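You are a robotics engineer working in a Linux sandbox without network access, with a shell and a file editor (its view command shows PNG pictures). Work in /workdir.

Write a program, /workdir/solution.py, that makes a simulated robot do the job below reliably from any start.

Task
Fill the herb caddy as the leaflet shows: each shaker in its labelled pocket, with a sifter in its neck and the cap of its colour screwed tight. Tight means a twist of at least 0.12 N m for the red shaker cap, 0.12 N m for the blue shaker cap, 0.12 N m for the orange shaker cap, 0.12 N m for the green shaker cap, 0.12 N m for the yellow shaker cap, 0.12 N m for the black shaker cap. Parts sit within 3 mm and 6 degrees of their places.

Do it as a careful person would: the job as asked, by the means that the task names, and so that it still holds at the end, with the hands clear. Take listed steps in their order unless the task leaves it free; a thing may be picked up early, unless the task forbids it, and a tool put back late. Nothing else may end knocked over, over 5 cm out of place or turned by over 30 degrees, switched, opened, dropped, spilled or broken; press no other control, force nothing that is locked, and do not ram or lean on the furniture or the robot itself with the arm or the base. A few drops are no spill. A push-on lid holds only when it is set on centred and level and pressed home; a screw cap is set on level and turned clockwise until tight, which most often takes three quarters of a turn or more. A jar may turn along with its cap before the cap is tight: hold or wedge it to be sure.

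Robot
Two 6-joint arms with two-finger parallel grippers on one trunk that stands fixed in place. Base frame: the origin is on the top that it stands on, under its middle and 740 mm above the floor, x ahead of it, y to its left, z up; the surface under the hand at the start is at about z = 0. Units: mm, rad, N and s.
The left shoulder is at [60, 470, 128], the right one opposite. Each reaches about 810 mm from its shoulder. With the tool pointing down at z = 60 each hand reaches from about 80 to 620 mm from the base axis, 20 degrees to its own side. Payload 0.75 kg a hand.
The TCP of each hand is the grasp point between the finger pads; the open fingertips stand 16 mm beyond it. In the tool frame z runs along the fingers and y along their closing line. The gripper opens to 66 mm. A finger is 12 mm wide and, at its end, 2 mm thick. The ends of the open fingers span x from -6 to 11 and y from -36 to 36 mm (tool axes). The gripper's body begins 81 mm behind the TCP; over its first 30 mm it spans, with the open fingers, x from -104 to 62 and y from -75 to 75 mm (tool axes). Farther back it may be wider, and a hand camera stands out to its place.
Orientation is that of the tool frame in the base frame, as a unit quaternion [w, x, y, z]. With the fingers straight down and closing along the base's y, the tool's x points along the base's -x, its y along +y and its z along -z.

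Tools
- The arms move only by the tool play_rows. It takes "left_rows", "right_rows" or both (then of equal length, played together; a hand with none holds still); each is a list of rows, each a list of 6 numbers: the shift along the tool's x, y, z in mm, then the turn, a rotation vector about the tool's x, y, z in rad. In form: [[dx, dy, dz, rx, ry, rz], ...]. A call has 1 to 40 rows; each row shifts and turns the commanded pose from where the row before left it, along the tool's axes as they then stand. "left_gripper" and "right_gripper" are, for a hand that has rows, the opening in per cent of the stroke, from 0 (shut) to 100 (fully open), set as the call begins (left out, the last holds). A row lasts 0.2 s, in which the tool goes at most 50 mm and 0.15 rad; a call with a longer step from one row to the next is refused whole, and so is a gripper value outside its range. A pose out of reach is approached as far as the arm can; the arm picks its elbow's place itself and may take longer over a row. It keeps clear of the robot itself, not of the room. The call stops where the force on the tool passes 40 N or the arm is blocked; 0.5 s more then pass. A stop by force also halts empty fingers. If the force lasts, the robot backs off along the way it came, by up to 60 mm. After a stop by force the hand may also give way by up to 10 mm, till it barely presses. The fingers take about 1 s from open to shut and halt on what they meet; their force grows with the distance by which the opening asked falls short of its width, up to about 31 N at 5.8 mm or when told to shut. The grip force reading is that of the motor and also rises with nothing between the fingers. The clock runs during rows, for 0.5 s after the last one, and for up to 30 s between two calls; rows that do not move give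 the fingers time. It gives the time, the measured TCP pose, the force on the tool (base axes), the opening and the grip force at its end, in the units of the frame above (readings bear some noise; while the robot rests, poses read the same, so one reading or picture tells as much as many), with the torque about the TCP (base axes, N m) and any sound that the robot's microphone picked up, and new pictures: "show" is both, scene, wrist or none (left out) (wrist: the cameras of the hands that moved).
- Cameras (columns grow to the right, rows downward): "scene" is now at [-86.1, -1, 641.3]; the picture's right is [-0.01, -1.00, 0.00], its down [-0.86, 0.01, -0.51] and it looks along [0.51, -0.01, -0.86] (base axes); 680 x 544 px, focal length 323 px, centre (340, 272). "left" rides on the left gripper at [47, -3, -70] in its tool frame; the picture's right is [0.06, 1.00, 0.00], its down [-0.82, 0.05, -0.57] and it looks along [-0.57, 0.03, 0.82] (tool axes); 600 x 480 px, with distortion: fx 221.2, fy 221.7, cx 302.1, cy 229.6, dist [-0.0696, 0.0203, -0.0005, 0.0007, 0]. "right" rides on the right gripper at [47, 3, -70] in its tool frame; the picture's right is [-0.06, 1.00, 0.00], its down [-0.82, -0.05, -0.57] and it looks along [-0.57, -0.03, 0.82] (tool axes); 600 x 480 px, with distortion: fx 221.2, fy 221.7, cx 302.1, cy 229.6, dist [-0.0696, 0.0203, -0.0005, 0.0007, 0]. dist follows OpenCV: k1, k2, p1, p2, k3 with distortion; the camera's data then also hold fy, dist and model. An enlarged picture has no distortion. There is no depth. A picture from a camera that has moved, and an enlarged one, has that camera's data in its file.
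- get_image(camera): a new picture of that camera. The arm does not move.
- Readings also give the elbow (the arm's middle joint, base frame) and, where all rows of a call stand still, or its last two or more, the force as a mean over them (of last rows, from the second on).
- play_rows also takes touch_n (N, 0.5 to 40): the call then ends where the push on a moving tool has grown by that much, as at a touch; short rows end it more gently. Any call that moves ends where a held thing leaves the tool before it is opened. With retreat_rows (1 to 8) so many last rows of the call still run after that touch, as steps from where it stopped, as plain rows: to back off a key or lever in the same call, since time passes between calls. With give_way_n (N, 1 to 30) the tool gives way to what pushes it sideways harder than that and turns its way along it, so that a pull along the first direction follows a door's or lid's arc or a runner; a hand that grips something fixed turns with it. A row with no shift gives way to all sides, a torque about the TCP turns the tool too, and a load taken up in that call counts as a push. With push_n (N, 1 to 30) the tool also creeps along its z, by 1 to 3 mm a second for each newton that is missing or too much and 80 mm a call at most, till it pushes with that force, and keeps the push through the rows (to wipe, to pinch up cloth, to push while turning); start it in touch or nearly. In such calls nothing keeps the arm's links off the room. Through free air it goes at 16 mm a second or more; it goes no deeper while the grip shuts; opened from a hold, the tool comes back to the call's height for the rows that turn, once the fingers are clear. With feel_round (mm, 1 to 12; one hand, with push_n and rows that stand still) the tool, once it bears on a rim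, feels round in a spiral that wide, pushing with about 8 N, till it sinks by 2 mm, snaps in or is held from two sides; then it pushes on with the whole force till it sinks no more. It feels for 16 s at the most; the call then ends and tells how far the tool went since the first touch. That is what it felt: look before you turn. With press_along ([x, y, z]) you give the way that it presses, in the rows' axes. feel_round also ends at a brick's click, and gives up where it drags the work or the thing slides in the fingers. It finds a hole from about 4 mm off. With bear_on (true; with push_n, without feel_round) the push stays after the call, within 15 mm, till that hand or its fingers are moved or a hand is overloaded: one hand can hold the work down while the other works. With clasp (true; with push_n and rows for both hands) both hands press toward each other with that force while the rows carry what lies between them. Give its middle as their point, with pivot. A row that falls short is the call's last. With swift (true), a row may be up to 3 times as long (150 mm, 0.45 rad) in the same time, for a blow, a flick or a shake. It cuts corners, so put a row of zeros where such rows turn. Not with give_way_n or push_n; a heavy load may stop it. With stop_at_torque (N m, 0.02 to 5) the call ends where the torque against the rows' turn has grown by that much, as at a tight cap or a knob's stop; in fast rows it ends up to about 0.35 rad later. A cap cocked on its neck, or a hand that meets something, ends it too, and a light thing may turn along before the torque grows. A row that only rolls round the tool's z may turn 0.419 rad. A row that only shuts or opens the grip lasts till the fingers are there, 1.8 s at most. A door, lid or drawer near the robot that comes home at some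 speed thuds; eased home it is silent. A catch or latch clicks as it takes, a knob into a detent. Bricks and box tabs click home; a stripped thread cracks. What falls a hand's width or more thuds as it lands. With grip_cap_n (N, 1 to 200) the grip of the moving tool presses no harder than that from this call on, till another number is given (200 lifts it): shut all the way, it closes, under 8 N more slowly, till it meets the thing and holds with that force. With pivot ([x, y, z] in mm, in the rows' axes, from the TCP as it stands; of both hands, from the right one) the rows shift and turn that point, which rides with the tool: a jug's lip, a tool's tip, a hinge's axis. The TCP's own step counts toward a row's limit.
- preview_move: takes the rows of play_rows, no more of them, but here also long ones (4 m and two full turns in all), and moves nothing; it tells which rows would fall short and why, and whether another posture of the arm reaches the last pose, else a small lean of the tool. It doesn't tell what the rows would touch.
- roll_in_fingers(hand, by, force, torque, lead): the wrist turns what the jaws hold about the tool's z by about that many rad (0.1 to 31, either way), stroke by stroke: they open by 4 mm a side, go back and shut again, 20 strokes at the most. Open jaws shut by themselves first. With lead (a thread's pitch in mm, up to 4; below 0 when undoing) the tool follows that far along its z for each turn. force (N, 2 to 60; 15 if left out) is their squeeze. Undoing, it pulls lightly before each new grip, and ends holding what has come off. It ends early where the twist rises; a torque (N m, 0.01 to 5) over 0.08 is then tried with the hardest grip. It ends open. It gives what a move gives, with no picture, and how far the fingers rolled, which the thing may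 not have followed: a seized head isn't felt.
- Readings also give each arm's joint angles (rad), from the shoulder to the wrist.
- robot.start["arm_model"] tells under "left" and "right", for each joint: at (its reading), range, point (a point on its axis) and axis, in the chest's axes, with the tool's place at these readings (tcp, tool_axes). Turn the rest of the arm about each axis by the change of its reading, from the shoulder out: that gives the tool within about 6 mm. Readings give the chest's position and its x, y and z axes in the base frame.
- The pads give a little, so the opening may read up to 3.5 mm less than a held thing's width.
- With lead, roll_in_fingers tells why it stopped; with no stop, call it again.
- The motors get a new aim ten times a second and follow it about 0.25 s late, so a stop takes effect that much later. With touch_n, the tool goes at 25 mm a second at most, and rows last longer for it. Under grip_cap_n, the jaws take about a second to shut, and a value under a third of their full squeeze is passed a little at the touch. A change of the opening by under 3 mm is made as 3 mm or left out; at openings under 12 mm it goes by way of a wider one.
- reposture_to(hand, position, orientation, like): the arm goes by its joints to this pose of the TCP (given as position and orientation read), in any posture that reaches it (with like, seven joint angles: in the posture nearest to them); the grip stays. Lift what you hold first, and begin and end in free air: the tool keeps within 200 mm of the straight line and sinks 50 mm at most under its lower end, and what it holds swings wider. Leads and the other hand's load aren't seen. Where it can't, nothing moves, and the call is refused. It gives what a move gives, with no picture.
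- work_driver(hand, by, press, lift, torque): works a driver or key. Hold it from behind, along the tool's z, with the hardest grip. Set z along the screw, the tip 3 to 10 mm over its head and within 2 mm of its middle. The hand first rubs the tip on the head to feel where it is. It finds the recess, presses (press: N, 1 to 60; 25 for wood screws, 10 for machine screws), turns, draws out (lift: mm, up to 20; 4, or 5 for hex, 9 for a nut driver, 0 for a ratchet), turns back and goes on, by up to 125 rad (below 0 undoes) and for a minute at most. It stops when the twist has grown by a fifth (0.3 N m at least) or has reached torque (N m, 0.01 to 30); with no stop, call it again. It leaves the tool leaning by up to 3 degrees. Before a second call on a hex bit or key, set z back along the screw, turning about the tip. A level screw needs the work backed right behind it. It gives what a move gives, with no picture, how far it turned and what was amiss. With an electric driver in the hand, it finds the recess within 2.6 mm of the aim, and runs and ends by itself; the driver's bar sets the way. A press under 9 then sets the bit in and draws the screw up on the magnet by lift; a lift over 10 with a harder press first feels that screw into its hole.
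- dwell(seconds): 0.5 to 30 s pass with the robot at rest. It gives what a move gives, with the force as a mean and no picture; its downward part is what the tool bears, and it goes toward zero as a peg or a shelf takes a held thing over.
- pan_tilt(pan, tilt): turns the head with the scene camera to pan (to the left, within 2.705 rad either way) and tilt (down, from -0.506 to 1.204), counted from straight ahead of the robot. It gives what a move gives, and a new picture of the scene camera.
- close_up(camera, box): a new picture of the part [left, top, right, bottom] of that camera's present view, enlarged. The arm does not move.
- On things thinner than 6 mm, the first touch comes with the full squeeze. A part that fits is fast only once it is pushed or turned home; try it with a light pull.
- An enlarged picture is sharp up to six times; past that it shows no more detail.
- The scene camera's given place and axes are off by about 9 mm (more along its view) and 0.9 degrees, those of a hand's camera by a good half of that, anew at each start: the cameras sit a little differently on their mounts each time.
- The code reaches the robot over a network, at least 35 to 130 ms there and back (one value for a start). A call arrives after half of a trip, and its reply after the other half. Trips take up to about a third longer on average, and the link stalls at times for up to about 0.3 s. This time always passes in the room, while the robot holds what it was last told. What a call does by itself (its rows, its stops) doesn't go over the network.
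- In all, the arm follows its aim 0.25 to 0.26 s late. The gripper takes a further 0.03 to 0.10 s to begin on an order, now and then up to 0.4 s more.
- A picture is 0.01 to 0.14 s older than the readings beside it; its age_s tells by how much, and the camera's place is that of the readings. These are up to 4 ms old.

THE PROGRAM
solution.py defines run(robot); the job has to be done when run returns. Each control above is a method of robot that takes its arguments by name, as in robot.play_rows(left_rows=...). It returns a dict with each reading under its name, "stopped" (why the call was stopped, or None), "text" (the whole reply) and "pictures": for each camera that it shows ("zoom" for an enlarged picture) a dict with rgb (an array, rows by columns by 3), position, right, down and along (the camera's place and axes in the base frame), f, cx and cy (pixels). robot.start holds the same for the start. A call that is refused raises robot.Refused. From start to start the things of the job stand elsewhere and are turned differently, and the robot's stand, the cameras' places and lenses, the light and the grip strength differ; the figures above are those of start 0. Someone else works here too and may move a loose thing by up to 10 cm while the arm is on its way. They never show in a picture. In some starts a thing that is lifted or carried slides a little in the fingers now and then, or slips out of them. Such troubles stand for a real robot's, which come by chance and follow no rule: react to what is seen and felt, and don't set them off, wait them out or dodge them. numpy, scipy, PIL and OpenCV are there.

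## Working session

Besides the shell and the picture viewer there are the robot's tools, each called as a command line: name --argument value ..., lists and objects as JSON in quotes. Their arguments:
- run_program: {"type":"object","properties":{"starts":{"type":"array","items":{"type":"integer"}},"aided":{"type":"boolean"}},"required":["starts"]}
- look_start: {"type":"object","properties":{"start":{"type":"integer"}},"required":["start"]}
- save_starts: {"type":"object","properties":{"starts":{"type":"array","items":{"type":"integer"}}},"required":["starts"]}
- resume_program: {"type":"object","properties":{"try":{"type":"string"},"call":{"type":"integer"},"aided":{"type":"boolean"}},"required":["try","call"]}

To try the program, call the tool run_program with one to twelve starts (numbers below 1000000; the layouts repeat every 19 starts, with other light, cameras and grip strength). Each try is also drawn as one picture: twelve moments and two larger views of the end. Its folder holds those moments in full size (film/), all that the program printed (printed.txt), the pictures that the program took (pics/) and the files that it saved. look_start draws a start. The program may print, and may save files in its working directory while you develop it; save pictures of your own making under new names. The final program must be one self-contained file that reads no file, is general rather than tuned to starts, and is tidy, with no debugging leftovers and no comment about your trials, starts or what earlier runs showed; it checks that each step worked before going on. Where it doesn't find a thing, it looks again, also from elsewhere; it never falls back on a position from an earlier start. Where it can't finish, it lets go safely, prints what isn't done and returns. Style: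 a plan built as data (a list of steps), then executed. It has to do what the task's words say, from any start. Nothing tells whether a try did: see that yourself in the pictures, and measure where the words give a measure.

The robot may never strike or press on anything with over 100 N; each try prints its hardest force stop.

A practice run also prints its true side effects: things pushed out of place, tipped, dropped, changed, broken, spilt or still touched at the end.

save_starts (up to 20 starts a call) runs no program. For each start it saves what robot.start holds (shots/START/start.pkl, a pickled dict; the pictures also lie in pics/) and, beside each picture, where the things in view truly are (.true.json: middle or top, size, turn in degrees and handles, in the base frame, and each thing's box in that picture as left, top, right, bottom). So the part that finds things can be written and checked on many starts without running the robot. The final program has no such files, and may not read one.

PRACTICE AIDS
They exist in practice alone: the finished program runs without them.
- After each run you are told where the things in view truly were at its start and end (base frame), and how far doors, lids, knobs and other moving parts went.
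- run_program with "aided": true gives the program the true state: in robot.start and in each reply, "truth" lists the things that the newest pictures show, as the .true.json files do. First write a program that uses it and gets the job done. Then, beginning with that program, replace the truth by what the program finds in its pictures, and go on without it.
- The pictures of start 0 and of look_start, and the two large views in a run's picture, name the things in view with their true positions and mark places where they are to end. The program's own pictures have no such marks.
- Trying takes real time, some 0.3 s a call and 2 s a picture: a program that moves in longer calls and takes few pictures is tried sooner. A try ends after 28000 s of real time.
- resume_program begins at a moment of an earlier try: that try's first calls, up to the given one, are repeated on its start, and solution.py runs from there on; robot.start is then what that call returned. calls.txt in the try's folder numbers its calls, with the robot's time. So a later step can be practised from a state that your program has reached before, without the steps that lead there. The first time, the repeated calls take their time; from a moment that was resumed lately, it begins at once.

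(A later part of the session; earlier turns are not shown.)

View /workdir/runs/084_start708/film.png

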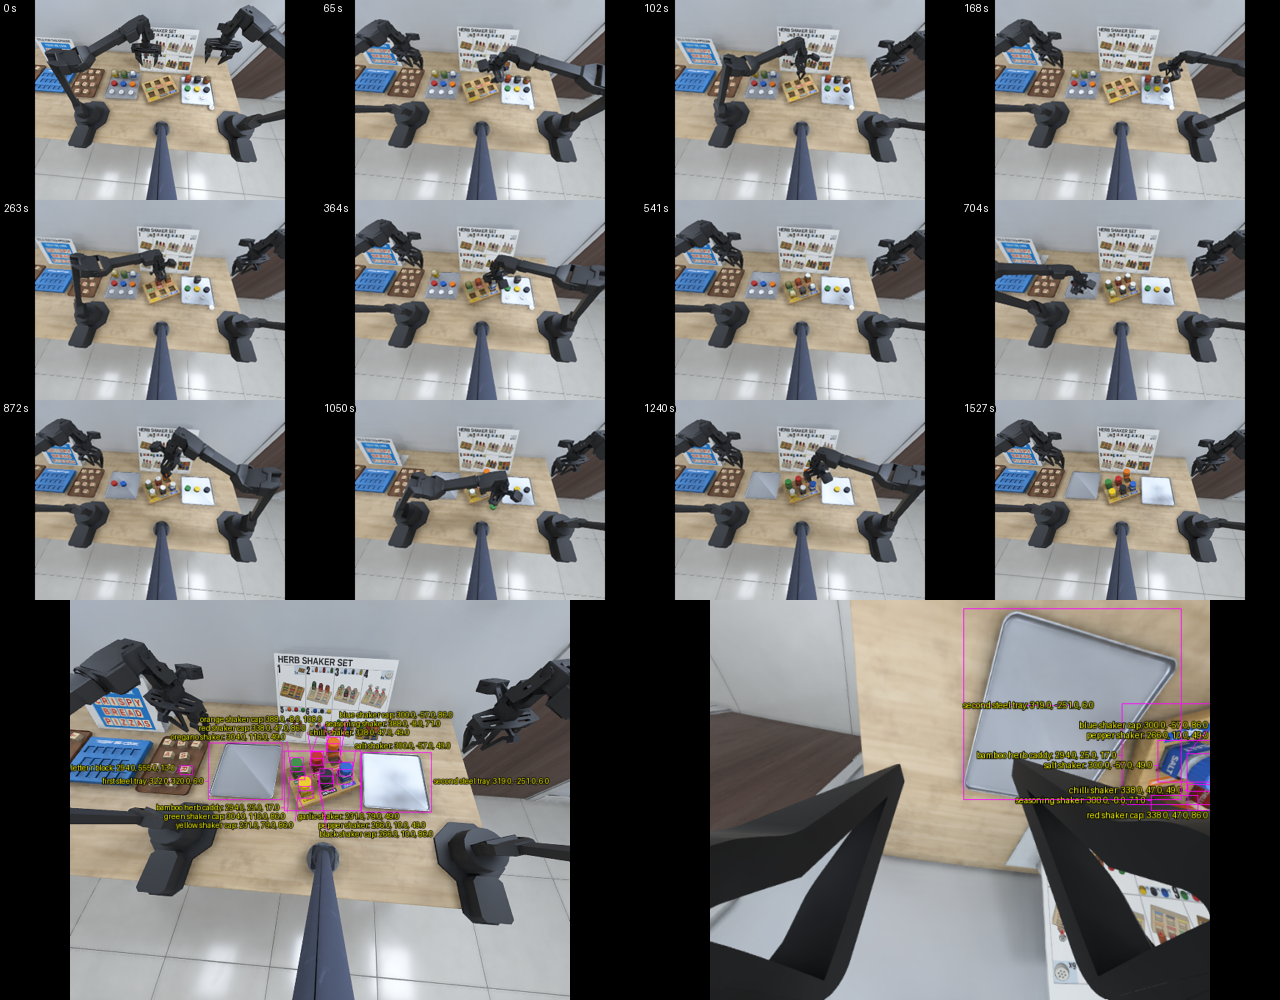

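```bash
cd /workdir && cat src/p6_job.py
```

```text
# ------------------------------------------------------------------ the job

# Each part's way in: how far above its place the last look is taken, the rim is met and nothing can catch
# any more; and how far past its place it is pressed.
Entry = namedtuple("Entry", "view rim inside press")
ENTRIES = {"shaker": Entry(40.0, 20.5, 17.0, 3.0), "sifter": Entry(32.0, 6.0, 3.2, 4.0),
           "cap": Entry(35.0, 14.0, 10.0, 4.0)}
EASY_REACH, WORKING_REACH, LONGEST_SLIDE = 549.0, 557.0, 42.0
# Twists as the wrist reads them, its own friction included: 0.12 N m is asked for, and a gentle one undoes no cap.
GENTLE, FIRM, TIGHT = 0.12, 0.18, 0.35
# How far the wrist rolls, how far it gives for each N m, and how far a shaker turns in its pocket.
WRIST_STOP, WRIST_GIVE, POCKET_PLAY = 2.85, 0.125, 0.12


class Job(Hands):
    """The steps of the plan; each can be called again after a trouble."""

    def __init__(self, robot):
        super().__init__(robot)
        self.doubted = None
        self.tight = set()

    def reach_to(self, places):
        """How far the nearer arm has to reach to each place."""
        return np.min([arm.chain.radius(places) for arm in self.arms], 0)

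    # -- the caddy

    def best_slide(self, pockets):
        """The shift over bare table that brings these pockets within easy reach, the caddy staying near its home."""
        ring = grid(*[np.linspace(-half - 7, half + 7, 25) for half in CADDY_HALF])
        ring = carried(self.caddy, at_height(np.vstack([ring[0], ring[-1], ring[:, 0], ring[:, -1]]), 0))
        eye = self.overview.camera[:3, 3]

        def cost(shift):
            swept = np.vstack([ring + share * shift for share in (0.25, 0.5, 0.75, 1)])
            in_front = swept + (eye - swept) * CADDY_TOP / eye[2]
            swept = swept[np.minimum(self.caddy_gap(swept), self.caddy_gap(in_front)) > 4]
            near = any((apart(swept, place_of(thing)) < 25).any() for thing in self.loose)
            blocked = shift.any() and (near or not self.bare(swept).all())
            strain = max(self.reach_to(pockets + shift).max() - EASY_REACH, 0)
            return 10 * strain + np.linalg.norm(shift) + 1e4 * blocked

        shifts = at_height(grid(np.arange(-90, 1, 3), np.arange(-90, 91, 3)).reshape(-1, 2), 0)
        astray = apart(self.caddy[:3, 3] + shifts, self.caddy_home)
        return min(shifts[astray <= max(LONGEST_SLIDE, *astray[~shifts.any(1)])], key=cost)

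    def draw_caddy_near(self):
        """Slides the caddy a little, if a pocket is beyond both arms' reach, by a wall or a shaker in it."""
        pockets = np.array([self.pocket(colour)[:3, 3] for colour in POCKETS if colour not in self.tight])
        if self.reach_to(pockets).max() < WORKING_REACH:
            return
        if any(arm.held for arm in self.arms):
            self.clear_hands()
        shift = self.best_slide(pockets)
        if np.linalg.norm(shift) < 5:
            return
        if ("shaker", "red") in self.seated:
            handle = standing((*POCKETS["red"], POCKET_FLOOR + GRASPS["shaker"].height))
        else:
            handle = standing((*np.mean([POCKETS["red"], POCKETS["black"]], 0), CADDY_TOP - 13 + TIP))
        arm = self.use(self.nearer_arm(carried(self.caddy, handle[:3, 3])))
        own = min((0, np.pi), key=lambda own: abs(arm.chain.roll_for(self.caddy[:3, 3], yaw_of(self.caddy) + own)))
        handle = handle @ pointing_down(3 * heading(own), own)
        for height in (SAFE_HEIGHT + 20, handle[2, 3] + 30):
            arm.travel(raised(self.caddy @ handle, height), SAFE_HEIGHT, 56)
            self.check_caddy(arm)
        arm.move(self.caddy @ handle, speed=12)
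        arm.grip(0)
        if not 33 < arm.opening < 46:
            raise Trouble("the fingers did not close on the caddy")
        start = arm.tool[:3, 3]
        arm.drag(shift)
        self.caddy = shifted(self.caddy, at_height(arm.tool[:3, 3] - start, 0))
        self.let_go(arm)
        self.check_caddy(arm)

    # -- bringing a part

    def fetch(self, kind, colour):
        """Takes a part into a hand that reaches its pocket, by way of the table if it lies too far off."""
        self.draw_caddy_near()
        pocket = self.pocket(colour)[:3, 3]
        able = [arm for arm in self.arms if arm.chain.radius(pocket) < WORKING_REACH] or [self.nearer_arm(pocket)]

        def taker(thing):
            arms = [arm for arm in able if can_pick(arm, place_of(thing))]
            return min(arms or self.arms, key=lambda arm: arm.chain.radius(place_of(thing)))

        holder = next((arm for arm in self.arms if arm.held), None)
        if holder is None:
            things = [thing for thing in self.loose if thing.kind == kind and thing.colour in (colour, None)]
            if not things:
                raise Trouble(f"no {kind} is to be found")
            takers = [taker(thing) for thing in things]
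            thing = min(things, key=lambda thing: (slant_of(thing.pose) > 0.1, taker(thing) not in able,
                                                   -takers.count(taker(thing)), apart(place_of(thing), pocket)))
            holder = taker(thing)
            self.pick(holder, thing)
        for _ in range(3):
            if holder in able and not askew(holder.held):
                return self.use(holder)
            thing = self.set_down(holder, self.arms)
            holder = taker(thing)
            self.pick(holder, thing)
        raise Trouble(f"the {kind} cannot be brought to its place")

    # -- putting it in

    def note_shaker(self, colour, seen):
        """Keeps where a shaker stands, as far as its pocket's play allows."""
        seat = inverse(self.caddy) @ seen
        place = POCKETS[colour] + np.clip(seat[:2, 3] - POCKETS[colour], -2.5, 2.5)
        self.seated["shaker", colour] = standing(at_height(place, POCKET_FLOOR), yaw_of(seat))

    def check_shaker(self, arm, colour):
        """Measures where a shaker stands in its pocket, if enough of it shows."""
        shaker = self.caddy @ self.seated["shaker", colour]
        view = self.towards(arm, arm.look(carried(shaker, 1.2 * body_of("shaker"))), shaker[:3, 3])
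        fit = find_near(view, "shaker", colour, shaker, 2, IN_POCKET)
        if fit is not None:
            self.note_shaker(colour, fit.pose)

    def insert(self, arm, colour):
        """Lowers the held part into its place, and keeps hold of it."""
        kind = arm.held.kind
        place = self.seat_for(kind, colour)
        yaw = self.carry(arm, place, ENTRIES[kind].view, place[:3, 3] - self.caddy[:3, 3])
        for attempt in range(5):
            self.check_caddy(arm)
            if kind != "shaker":
                self.check_shaker(arm, colour)
            if not self.check_held(arm, doubted=attempt > 0) or askew(arm.held):
                raise Trouble(f"the {kind} does not sit well in the fingers")
            place = self.seat_for(kind, colour)
            if self.lower(arm, place, self.wind_up(arm) if kind == "cap" else yaw, feel=attempt > 1):
                self.seat(kind, colour, yaw_of(arm.tool @ arm.held.pose))
                return
            arm.relax()
            arm.move(raised(arm.tool, self.holding(arm, place, yaw, ENTRIES[kind].view)[2, 3]), speed=10, free=False)
            arm.move(self.holding(arm, place, yaw, ENTRIES[kind].view))
        raise Trouble(f"the {kind} does not go in")

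    def lower(self, arm, place, yaw, feel):
        """Centres the held part over the rim and lets it in, if need be by feeling round; True if it is home."""
        entry = ENTRIES[arm.held.kind]

        def height():
            return (arm.tool @ arm.held.pose)[2, 3] - place[2, 3]

        def below(level):
            return height() < level and apart((arm.tool @ arm.held.pose)[:3, 3], place[:3, 3]) < 6

        hover = arm.over(self.holding(arm, place, yaw, entry.rim), 5)
        arm.move(hover, speed=10)
        arm.settle(hover, arm.held.pose[:3, 3], level=0.6)
        for depth in (1, 3, 5.5):
            if not below(entry.inside):
                arm.dip(height() - entry.inside + depth)
        if feel and not below(entry.inside):
            arm.let_feel(arm.rows([STILL] * 3, push_n=10, feel_round=3))
            arm.relax()
        if not below(entry.inside):
            return False
        if height() > 7:
            arm.move(arm.over(self.holding(arm, place, yaw), 3), speed=6, free=False)
        for _ in range(4):
            before = height()
            arm.dip(min(before, 6) + entry.press)
            if not 2.5 < height() < before - 2:
                break
        if arm.held.kind != "shaker":
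            self.check_held(arm)
        return below(3.5) and slant_of(arm.tool @ arm.held.pose) < 0.12

    def confirm(self, arm, kind, colour):
        """Looks whether a part that has been let go sits in its place, and gives its pose.

        After a second look in vain the part is taken out again or, if it is not seen, counts as loose;
        only a cap that was felt to be tight is left as it is.
        """
        caddy = self.fit_caddy(arm, arm.look(), on_table(self.caddy), NEAR_BY)
        self.caddy = self.caddy if caddy is None else caddy
        place = self.caddy @ self.seated[kind, colour]
        seen = self.sight(arm, Thing(kind, colour, place), 10, STANDING)
        again, self.doubted = self.doubted == (kind, colour), None
        if seen and sits(seen, place):
            if kind == "shaker":
                self.note_shaker(colour, seen.pose)
            return seen.pose
        if not again:
            self.doubted = kind, colour
            self.seek_caddy(arm)
        elif colour in self.tight:
            return place
        else:
            del self.seated[kind, colour]
            if seen:
                self.pick(arm, seen._replace(colour=None if kind == "sifter" else colour))
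        raise Trouble(f"the {kind} does not sit in its place")

    def is_seated(self, kind, colour):
        """Whether a part is in its place; first, with empty hands, all that is missing is sought."""
        if not any(arm.held for arm in self.arms):
            self.search()
        return (kind, colour) in self.seated

    def put_in(self, kind, colour):
        if not self.is_seated(kind, colour):
            arm = self.fetch(kind, colour)
            self.insert(arm, colour)
            self.let_go(arm)
        else:
            arm = self.hover_over(colour)
        self.confirm(arm, kind, colour)

    def hover_over(self, colour):
        pocket = self.pocket(colour)[:3, 3]
        arm = self.use(self.nearer_arm(pocket))
        roll = np.clip(arm.chain.roll_for(pocket, bearing(pocket - self.caddy[:3, 3])), -FULL_ROLL, FULL_ROLL)
        yaw = bearing(pocket - arm.chain.shoulder) + roll
        arm.travel(pointing_down(at_height(pocket, SAFE_HEIGHT), yaw), SAFE_HEIGHT, STROKE)
        return arm

    # -- screwing a cap

    def wind_up(self, arm):
        """Rolls the free hand back as far as it goes; gives its heading."""
        arm.roll(-FULL_ROLL - arm.wrist, 0.35)
        return yaw_of(arm.tool)

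    def nip_up(self, arm):
        """Turns on in small steps, reading the twist at rest; True once it is high, or has long been firm."""
        firm = 0
        for step in range(30):
            if arm.wrist > WRIST_STOP + 0.06 or step > 5 and not firm:
                break
            arm.roll(0.025, 0.025)
            firm += arm.twist > FIRM
            if firm >= (2 if arm.twist > TIGHT else 20):
                return True
        return False

    def ease_back(self, arm):
        """Turns a shaker by its tight cap back to the middle of its play, gently as long as it is wedged."""
        start = arm.wrist
        arm.roll(-WRIST_GIVE * arm.twist, 0.025)
        for _ in range(25):
            if arm.wrist < start - POCKET_PLAY / 3:
                arm.roll(start - POCKET_PLAY - arm.wrist, 0.025)
                return
            arm.roll(-0.008 if arm.twist > -GENTLE else 0.0, 0.025)

    def twist(self, arm, colour):
        """Turns a gripped cap until it is tight or the wrist can go no farther; the square pocket holds the shaker."""
        start, seat = arm.wrist, self.seated["cap", colour]
        for _ in range(5):
            if arm.wrist > WRIST_STOP - 0.05 or not fingers_on(arm, "cap"):
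                break
            arm.roll(min(3.8, WRIST_STOP - arm.wrist), 0.1, THREAD_PITCH, stop_at_torque=0.1)
            if (arm.reply["stopped"] or arm.twist > FIRM) and self.nip_up(arm):
                self.tight.add(colour)
                self.ease_back(arm)
                break
        sunk = np.inf if colour in self.tight else THREAD_PITCH * (arm.wrist - start) / (2 * np.pi)
        self.seated["cap", colour] = shifted(seat, -min(sunk, seat[2, 3] - POCKET_FLOOR - SCREWED_DOWN) * UP)
        self.let_go(arm, STROKE)

    def screw_on(self, colour):
        if not self.is_seated("cap", colour):
            arm = self.fetch("cap", colour)
            self.insert(arm, colour)
            arm.held = None
            self.twist(arm, colour)
        else:
            arm = self.hover_over(colour)
        for _ in range(4):
            seen = self.confirm(arm, "cap", colour)
            if colour in self.tight:
                return
            self.close_on(arm, Thing("cap", colour, standing(seen[:3, 3])), self.wind_up(arm))
            if self.seated["cap", colour][2, 3] > POCKET_FLOOR + NECK - 1:
                arm.dip(ENTRIES["cap"].press)
            self.twist(arm, colour)
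        raise Trouble("the cap does not get tight")

    # -- troubles and the end

    def recover(self, afresh):
        """Frees the hands and looks at everything anew; a thing still held is set down only to start afresh."""
        for arm in self.arms:
            if arm.held:
                arm.move(raised(arm.tool, SAFE_HEIGHT - TIP + arm.load[:, 2].max()), speed=20, free=False)
            else:
                self.let_go(arm)
        self.survey()
        if afresh:
            self.clear_hands()

    def clear_hands(self):
        """Leaves both hands empty and clear of the work."""
        for arm in self.arms:
            if arm.held:
                self.set_down(arm, [arm])
            self.park(arm)


ORDER = ("orange", "red", "green", "blue", "black", "yellow")
Step = namedtuple("Step", "words action arguments")
PLAN = ([Step("find the caddy and its parts", Job.survey, ())]
        + [Step(f"calibrate the {side} arm", Job.calibrate, (side,)) for side in ("right", "left")]
        + [Step("look for any part that the head did not find", Job.search, ())]
        + [Step(f"stand the {colour} shaker in its pocket", Job.put_in, ("shaker", colour)) for colour in ORDER]
        + [Step(f"put a sifter in the {colour} shaker", Job.put_in, ("sifter", colour)) for colour in ORDER]
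        + [Step(f"screw the {colour} cap tight", Job.screw_on, (colour,)) for colour in ORDER]
        + [Step("clear the hands", Job.clear_hands, ())])
ATTEMPTS = 7


def carry_out(job, step):
    """Tries a step, again after each trouble; True once it has worked."""
    for attempt in range(ATTEMPTS):
        try:
            if attempt:
                job.recover(afresh=attempt > 1)
            step.action(job, *step.arguments)
            return True
        except (Trouble, job.robot.Refused, ValueError) as trouble:
            print(f"{step.words}: {trouble}")
    return False


def run(robot):
    job = Job(robot)
    for number, step in enumerate(PLAN):
        if not carry_out(job, step):
            carry_out(job, PLAN[-1])
            print("Not done: " + "; ".join(step.words for step in PLAN[number:-1]))
            return
    print("The caddy is filled.")
```

```bash
cd /workdir && grep -n "stop_at_torque" runs/084_start708/calls.txt | head -8 | cut -c1-220; head -3 runs/084_start708/calls.txt | cut -c1-250
```

```text
1 0.8 s reposture_to
2 4.6 s play_rows
3 5.4 s reposture_to
```

```bash
cd /workdir && cat src/p5_work.py
```

```text
# ------------------------------------------------------------------ handling

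# How an upright thing is taken: the TCP's height over its foot, its axis along the tool's x, and the
# open gap.  A fallen one is pinched at the height of its waist, which then lies this deep in the tool.
Grasp = namedtuple("Grasp", "height ahead opening waist depth")
GRASPS = {"shaker": Grasp(58.0, 3.0, 60.0, 48.0, 6.0), "sifter": Grasp(23.5, 3.0, 47.0, 10.0, 12.0),
          "cap": Grasp(21.0, 0.0, 56.0, 12.0, 8.0)}
# How near to its shoulder's axis, and how far from it, an upright hand can pick.
FOOT_ROOM, PICKING_REACH = 150.0, 566.0
# How far the tool leans about its closing line to turn a thing: camera down, and camera up.
SWING = (-0.87, 0.70)


def leaning(yaw, lean):
    """The axes of a tool whose wrist is leant from the vertical towards its heading."""
    return turn(yaw * UP) @ turn([0, lean, 0]) @ DOWN


def can_pick(arm, place):
    """Whether a place is within an arm's reach, and not past the mast."""
    passing = apart(np.linspace(arm.chain.shoulder, place), MAST).min()
    return arm.chain.radius(place) < PICKING_REACH and passing > min(MAST_RADIUS + 50, apart(place, MAST) - 5)


def pinch_of(thing, yaw, lean=0.0):
    """The tool pose that takes a fallen thing, with the fingertips just clear of what it lies on."""
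    grasp, axes = GRASPS[thing.kind], leaning(yaw, lean)
    tool = pose(axes, carried(thing.pose, grasp.waist * UP) - axes @ [3, 0, grasp.depth])
    tips = carried(tool, [(x, 0, TIP) for x in (-4, 10)])
    return shifted(tool, max(bottom_of(thing.kind, thing.pose) + 1.5 - tips[:, 2].min(), 0) * UP)


def grasp_of(arm, thing, yaw):
    """The tool pose, of this heading, that takes a thing; the wrist leans away from the arm's foot and the mast."""
    place, grasp, own = place_of(thing), GRASPS[thing.kind], yaw - yaw_of(thing.pose)
    lean = 0.3 * ramp(FOOT_ROOM + 22 - arm.chain.radius(place), 0, 45) * np.cos(arm.chain.roll_for(place, yaw))
    lean += 0.42 * ramp(MAST_RADIUS + 77 - apart(place, MAST), 0, 40) * np.cos(yaw - bearing(place))
    if slant_of(thing.pose) > LEANING:
        return pinch_of(thing, yaw, lean)
    upright = thing.pose @ pointing_down(grasp.ahead * heading(own) + grasp.height * UP, own)
    return upright @ about(np.array([grasp.ahead, 0, TIP - 4]), turn([0, lean, 0]))


def yaws_for(kind, T):
    """The headings from which a thing of this kind and pose can be held."""
    if slant_of(T) > LEANING and tilt_of(T) > 0.2:
        return bearing(T[:3, 2]) + np.array([0, np.pi])
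    return yaw_of(T) + np.arange(0, 2 * np.pi - 0.01, np.pi / 2 if kind == "shaker" else np.pi / 12)


def squared(kind, seat):
    """How a thing sits in the tool once the pads have centred it and turned it to lie flat between them."""
    axes = turn([0, -pitch_of(seat), 0]) @ DOWN
    twist = yaw_of(pose(axes.T) @ seat)
    twist -= wrapped(twist, np.pi / 2) if kind == "shaker" else 0
    waist = GRASPS[kind].waist * UP
    return pose(axes @ turn(twist * UP), carried(seat, waist) * [1, 0, 1] - axes @ waist)


def unevenness(view, thing, yaw):
    """How strong the edges are where the fingertips would come down: a tray's rim shows so."""
    across, along = heading(yaw + np.pi / 2), heading(yaw)
    spots = grid([*range(-32, -21, 2), *range(22, 33, 2)], range(-12, 9, 2))
    middle = at_height(place_of(thing), bottom_of(thing.kind, thing.pose) + 9)
    points = middle + spots[..., :1] * across + spots[..., 1:] * along
    grey = np.log(view.sample(view.pixels(points)).mean(-1) + 10)
    change = [np.abs(np.diff(part, axis=axis))[np.delete(seen, 0, axis) & np.delete(seen, -1, axis)]
              for part, seen in zip(np.split(grey, 2), np.split(view.shows(points), 2)) for axis in (0, 1)]
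    return float(np.mean(np.append(ramp(np.concatenate(change), 0.06, 0.2), 0.1)))


class Hands(Bench):
    """Takes things up and puts them down."""

    def merit(self, arm, tool, opening, place):
        """How good a tool pose is to work in: clear of things and of the arm's own foot, and easy on the wrist."""
        roll = abs(arm.chain.roll_for(place, yaw_of(tool)))
        points = carried(tool, hand(opening))
        ahead = max(points[:, 0].max() - 500, 0)
        cramped = max(FOOT_ROOM + 35 * min(roll, 1) - arm.chain.radius(place), 0)
        cramped += max(MAST_RADIUS + 10 - apart(points, MAST).min(), 0)
        balked = sum(apart(tool[:3, 3], other[:3, 3]) < 15 and abs(wrapped(yaw_of(tool) - yaw_of(other))) < 0.4
                     for other in self.balked)
        return (min(self.clearance(points, place), 12) - roll - 100 * (roll > FULL_ROLL)
                - 3 * cramped - 0.1 * ahead - 70 * balked)

    def taking(self, arm, thing, yaw):
        """The tool pose that takes a thing; where room is short, a lying shaker is pinched higher or farther along."""
        tool = grasp_of(arm, thing, yaw)
        if thing.kind != "shaker" or tilt_of(thing.pose) < 0.9:
            return tool
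        # The hand counts as raised, so that room is kept beside it but none under it.
        points = carried(tool, hand(GRASPS["shaker"].opening)) + SIDE_ROOM * UP
        shifts = grid((0, -15, -30), range(26)).reshape(-1, 2) @ [thing.pose[:3, 2], UP]
        return shifted(tool, max(shifts, key=lambda shift: (
            min(self.clearance(points + shift, place_of(thing)), SIDE_ROOM) - 0.03 * np.linalg.norm(shift))))

    def best_yaw(self, arm, thing, view=None):
        def merit(yaw):
            tool = self.taking(arm, thing, yaw)
            rough = unevenness(view, thing, yaw) if view and thing.kind != "shaker" else 0
            return self.merit(arm, tool, GRASPS[thing.kind].opening, place_of(thing)) - 60 * rough

        return max(yaws_for(thing.kind, thing.pose), key=merit)

    def shut_on(self, arm, thing, tool):
        """Shuts the fingers on a thing at this tool pose; gives the thing as it then sits in the tool."""
        self.balked.append(tool)
        arm.move(tool, speed=12)
        if arm.tool[2, 3] < tool[2, 3] + 7:
            arm.settle(tool, level=1.5, upright=0.8 if thing.kind == "sifter" else 1.5)
        if arm.tool[2, 3] > tool[2, 3] + (1 if arm.bears else 7):
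            raise Trouble(f"something is in the way to the {thing.kind}")
        seat = squared(thing.kind, inverse(arm.tool) @ thing.pose)
        arm.grip(0)
        if not fingers_on(arm, thing.kind):
            raise Trouble(f"the fingers did not close on the {thing.kind}")
        self.balked.pop()
        return thing._replace(pose=seat)

    def close_on(self, arm, thing, yaw):
        """Takes a last close look at a thing from just above it, goes down and shuts the fingers."""
        tool = self.taking(arm, thing, yaw)
        top = carried(inverse(tool) @ thing.pose, body_of(thing.kind))[:, 2].min()
        self.balked.append(tool)
        arm.travel(tool @ pose(None, (top - TIP - 8) * UP), SAFE_HEIGHT, GRASPS[thing.kind].opening)
        thing = self.sight(arm, thing, 8, doubt_of(thing))
        if thing is None:
            raise Trouble("the part has gone from under the hand")
        self.balked.pop()
        if thing.kind == "shaker" or slant_of(thing.pose) > LEANING:
            yaw = min(yaws_for(thing.kind, thing.pose), key=lambda other: abs(wrapped(other - yaw)))
        tool = self.taking(arm, thing, yaw)
        miss = carried(inverse(tool), arm.tool[:3, 3])
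        if np.hypot(*miss[:2]) > 2.5:
            arm.settle(tool @ pose(None, miss[2] * UP), level=1.5, upright=2.5, tries=3)
        return self.shut_on(arm, thing, tool)

    def approach(self, arm, thing):
        """Takes the open hand to where it would come down on a thing from."""
        tool = grasp_of(arm, thing, self.best_yaw(self.use(arm), thing))
        back = max(SAFE_HEIGHT - tool[2, 3], 60) / -tool[2, 2]
        arm.travel(tool @ pose(None, -back * UP), SAFE_HEIGHT, GRASPS[thing.kind].opening)

    def pick(self, arm, thing):
        self.approach(arm, thing)
        self.forget(thing)
        arm.last_place = place_of(thing)
        thing, view = self.examine(arm, thing)
        if thing is None:
            raise Trouble("the part is not where it was")
        yaw = self.best_yaw(arm, thing, view)
        if thing.kind != "shaker" and tilt_of(thing.pose) > 0.9 and self.wedged(arm, thing, yaw):
            self.work_free(arm, thing)
            raise Trouble(f"the {thing.kind} had to be taken out of a gap first")
        if not self.lift(arm, self.close_on(arm, thing, yaw)):
            self.let_go(arm)
            self.lift(arm, self.close_on(arm, thing, yaw))

    def lift(self, arm, gripped):
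        """Lifts a gripped thing a little and looks at it; False if it has slid and stayed behind."""
        arm.held = gripped
        try:
            arm.move(arm.tool @ pose(None, -15 * UP), speed=12)
            arm.regain_aim()
        except Trouble:
            self.let_go(arm)
            raise
        self.check_held(arm)
        slide = place_of(arm.held)[2] - place_of(gripped)[2]
        if slide < 4:
            arm.held = gripped
        return slide < 9

    def wedged(self, arm, thing, yaw):
        """Whether the fingers have no room on both sides of a thing, or have failed there before."""
        tool, place = grasp_of(arm, thing, yaw), place_of(thing)
        return (self.clearance(carried(tool, hand(KINDS[thing.kind].width + 4)), place) < 0
                or any(apart(tool[:3, 3], other[:3, 3]) < 15 for other in self.balked))

    def work_free(self, arm, thing):
        """Takes a disc that stands on its edge by its two faces, and leaves it on the open table."""
        place, (_, thickness, width, _) = place_of(thing), KINDS[thing.kind]
        tool = max((pointing_down(place + 12 * UP, bearing(thing.pose[:3, 2]) + side * np.pi / 2) for side in (-1, 1)),
                   key=lambda tool: self.merit(arm, tool, thickness + 22, place))
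        arm.travel(shifted(tool, 35 * UP), SAFE_HEIGHT, thickness + 22)
        arm.move(tool, speed=10)
        arm.grip(0)
        if arm.opening < thickness / 2:
            raise Trouble(f"the fingers did not close on the {thing.kind}")
        places, room = self.free_places([arm])
        free = at_height(places[room.argmax()], width / 2 + arm.tool[2, 3] - place[2])
        target = pointing_down(free, bearing(free - arm.chain.shoulder))
        arm.travel(shifted(target, 20 * UP), SAFE_HEIGHT + 10)
        arm.move(target, speed=5, free=False)
        arm.last_place = free
        self.let_go(arm)

    def search(self):
        """Seeks the missing parts with the hands' cameras: where one last was, in the caddy, all over the table."""
        places = [arm.last_place for arm in self.arms if arm.last_place is not None] + [self.caddy[:3, 3]]
        places += [at_height(place, 0) * arm.mirror for arm in self.arms for place in LOOKOUTS]
        self.follow_hints()
        for place in places:
            if self.missing():
                self.look_round(at_height(place, 0))
                self.follow_hints()
        if self.missing():
            self.search_rolls.rotate(-1)
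            self.mistaken = []

    def look_round(self, place):
        """Seeks the missing parts round a place, from high over it and clear of the mast and the arm's foot."""
        arm, middle = self.use(self.nearer_arm(place)), place
        for post, room in ((at_height(MAST, 0), 185), (at_height(arm.chain.shoulder, 0), 240)):
            middle = post + max(apart(middle, post), room) * heading(bearing(middle - post))
        arm.travel(arm.chain.looking_at(middle, 300, self.search_rolls[0]), 180)
        view = arm.look(place + 140 * heading(np.arange(8) * np.pi / 4))
        floors = [2.0] + [POCKET_FLOOR, CADDY_TOP, POCKET_FLOOR + NECK] * int(self.caddy_gap(place) < 40)
        self.gather([(view, place[:2] - 130, place[:2] + 130, floor) for floor in floors], LYING, FALLEN)

    def follow_hints(self):
        """Takes a close look at each place where a missing part may be."""
        while self.hints:
            hint = self.hints.pop(0)
            if self.is_new(hint, self.mistaken):
                self.mistaken.append(hint)
                arm = self.nearer_arm(place_of(hint))
                self.approach(arm, hint)
                thing = self.examine(arm, hint)[0]
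                if thing and self.is_new(thing):
                    self.mistaken.pop()
                    self.note(thing)

    def holding(self, arm, place, yaw, above=0.0):
        """The tool pose, of about this heading, in which the held thing stands at a pose or above it."""
        twist = yaw - yaw_of(place @ inverse(arm.held.pose))
        if arm.held.kind == "shaker":
            twist -= wrapped(twist, np.pi / 2)
        tool = place @ standing(above * UP, twist) @ inverse(arm.held.pose)
        return arm.chain.within_reach(tool, arm.held.pose[:3, 3])

    def bring(self, arm, target):
        """Takes the lowest way to a tool pose, so that nothing can fall far, and feels the grip after each leg."""
        chain, ends, depth = arm.chain, np.array([arm.tool[:3, 3], target[:3, 3]]), arm.load[:, 2].max()
        detours = np.vstack([np.zeros(3), 75 * heading(np.arange(12) * np.pi / 6)])
        routes = []
        for first in ends[0] + detours:
            for last in ends[1] + detours:
                corners = np.array([ends[0], first, last, ends[1]])
                along = np.r_[0, np.cumsum(apart(corners[1:], corners[:-1]))]
                marks = np.linspace(0, along[-1], int(along[-1] / 12) + 2)
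                places = np.stack([np.interp(marks, along, part) for part in corners.T], 1)
                radii = chain.radius(places)
                if (places[:, 0].max() < ends[:, 0].max() + 10 and radii.max() < max(PICKING_REACH, *radii[[0, -1]]) + 1
                        and radii.min() > min(200, *radii[[0, -1]]) - 1):
                    routes.append(places)
        if not routes:
            arm.travel(target, SAFE_HEIGHT - TIP + depth)
            return
        heights = np.split(self.headroom(arm, np.vstack(routes)), np.cumsum([len(places) for places in routes])[:-1])
        places, heights = min(zip(routes, heights), key=lambda pair: np.sum((pair[1] - depth + 20) ** 2))
        heights = np.minimum(heights, SAFE_HEIGHT - TIP + depth)
        heights[-1] = max(heights[-1], target[2, 3])
        steps = np.abs(np.arange(len(places)) - np.arange(len(places))[:, None])
        places[:, 2] = np.max(heights - 14 * np.maximum(steps - 1, 0), 1)
        attitudes = np.linspace(chain.polar(arm.tool)[3:], chain.polar(target)[3:], len(places))
        route = [chain.from_polar(np.r_[chain.polar(pose(DOWN, place))[:3], attitude])
                 for place, attitude in zip(places, attitudes)]
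        route = [route[0], *route[1:-1:2], route[-1], target]
        for leg in np.array_split(route, len(route) // 6 + 1):
            arm.move(*leg, speed=35)

    def carry(self, arm, place, above, outward=None):
        """Brings the held thing over a pose, its camera looking `outward` if it can; gives the heading."""
        def merit(yaw):
            facing_out = 0 if outward is None else 3 * np.cos(yaw - bearing(outward))
            return self.merit(arm, self.holding(arm, place, yaw), arm.opening + 10, place[:3, 3]) + facing_out

        yaw = max(yaws_for(arm.held.kind, place), key=merit)
        self.bring(arm, self.holding(arm, place, yaw, above))
        return yaw

    def let_go(self, arm, by=13):
        """Opens the fingers and draws them straight up."""
        arm.held = None
        if not arm.lost:
            arm.relax()
        arm.grip(min(arm.opening + by, STROKE))
        arm.move(raised(arm.tool, SAFE_HEIGHT), speed=25, free=False)

    def free_places(self, arms):
        """Places on the bare table that these arms reach, and how much room there is round each."""
        places = at_height(grid(np.arange(15, 420, 5), np.arange(-400, 401, 5)).reshape(-1, 2), 0)
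        reach = np.array([arm.chain.radius(places) for arm in arms])
        open_table = self.open_table(places)
        room = [self.caddy_gap(places) - 55, open_table - 45, np.full(len(places), 20)]
        room += [apart(places, post.place) - post.radius - (115 if post.top > 120 else 55) for post in self.posts()]
        room = np.min(room, 0) - 0.05 * np.abs(reach.max(0) - 400)
        fit = (open_table > 32) & (reach.max(0) < PICKING_REACH) & (room > -45)
        if not fit.any():
            raise Trouble("there is no free place on the table")
        return places[fit], room[fit]

    def touch_down(self, arm, tool):
        """Lowers the held thing from above a tool pose in which it rests on the table; gives it as it lies."""
        arm.move(shifted(tool, 4 * UP), speed=8, free=False)
        if arm.tool[2, 3] < tool[2, 3] + 10:
            arm.move(shifted(tool, -3 * UP), speed=3, free=False)
        thing = arm.held._replace(pose=arm.tool @ arm.held.pose)
        if arm.tool[2, 3] > tool[2, 3] + 6:
            self.bumps.append(Post(place_of(thing), 10, TRAY_RIM))
            raise Trouble("the table is not free there")
        return thing._replace(pose=shifted(thing.pose, -bottom_of(thing.kind, thing.pose) * UP))

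    def set_down(self, arm, arms):
        """Stands the held thing on the table, if it can where all these arms reach it."""
        if abs(pitch_of(self.use(arm).held.pose)) > LEANING:
            thing = self.stand_up(arm)
        else:
            places, room = self.free_places(arms)
            place = standing(places[room.argmax()])
            yaw = self.carry(arm, place, 22)
            self.check_held(arm)
            thing = self.touch_down(arm, self.holding(arm, place, yaw))
        self.loose.append(thing._replace(pose=on_table(thing.pose)))
        self.let_go(arm)
        return self.loose[-1]

    def turning_place(self, arm):
        """A free place, and a heading square to the arm, at which the hand has room to lean both ways."""
        swung = np.vstack([carried(pose(leaning(0, lean), 20 * UP), hand(STROKE)) for lean in (*SWING, 0)]
                          + [at_height(grid((-45, 0, 45), (-22, 22)).reshape(-1, 2), 0)])
        places = self.free_places([arm])[0]
        places = places[(places[:, :2] % 15 == 0).all(1) & (np.abs(arm.chain.radius(places) - 370) < 140)]
        choices = [(place, bearing(place - arm.chain.shoulder) + side * np.pi / 2)
                   for place in places for side in (-1, 1)]
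        if not choices:
            raise Trouble("there is no room to turn a thing over")
        sweeps = np.array([carried(standing(*choice), swung) for choice in choices])
        room = np.minimum(np.maximum(self.open_table(sweeps), sweeps[..., 2] - TRAY_RIM + 15).min(1), 25)
        room += [min(self.clearance(sweep, None), 40) for sweep in sweeps]
        return choices[np.argmax(room - 0.02 * apart(sweeps.mean(1), arm.tool[:3, 3]))]

    def stand_up(self, arm):
        """Stands up a thing held askew: lays it down, leans the hand and grips it anew, as often as need be."""
        place, yaw = self.turning_place(arm)
        kind = arm.held.kind

        def resting_tool(lean, above=0.0):
            return resting(kind, leaning(yaw, lean) @ arm.held.pose[:3, :3], place, above) @ inverse(arm.held.pose)

        self.bring(arm, resting_tool(0, 20))
        gripped = 0.0
        for _ in range(4):
            self.check_held(arm)
            pitch = wrapped(pitch_of(arm.held.pose) - 0.3) + 0.3
            quarters = min(range(-2, 3), key=lambda count: (
                max(abs(pitch - count * np.pi / 2 - np.mean(SWING)), 1.0), abs(count)))
            lean = pitch - quarters * np.pi / 2
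            arm.move(*[resting_tool(step, 14) for step in np.linspace(gripped, lean, 5)], speed=15)
            thing = self.touch_down(arm, resting_tool(lean))
            if quarters == 0:
                return thing
            arm.held, gripped = None, SWING[quarters < 0]
            arm.relax()
            arm.grip(arm.opening + 7)
            swing = [pinch_of(thing, yaw, step) for step in np.linspace(lean, gripped, 5)]
            arm.move(*[shifted(tool, 3 * UP) for tool in swing], speed=15, free=False)
            arm.held = self.shut_on(arm, thing, swing[-1])
            arm.move(shifted(arm.tool, 14 * UP), speed=10)
        raise Trouble(f"the {kind} cannot be stood up")
```

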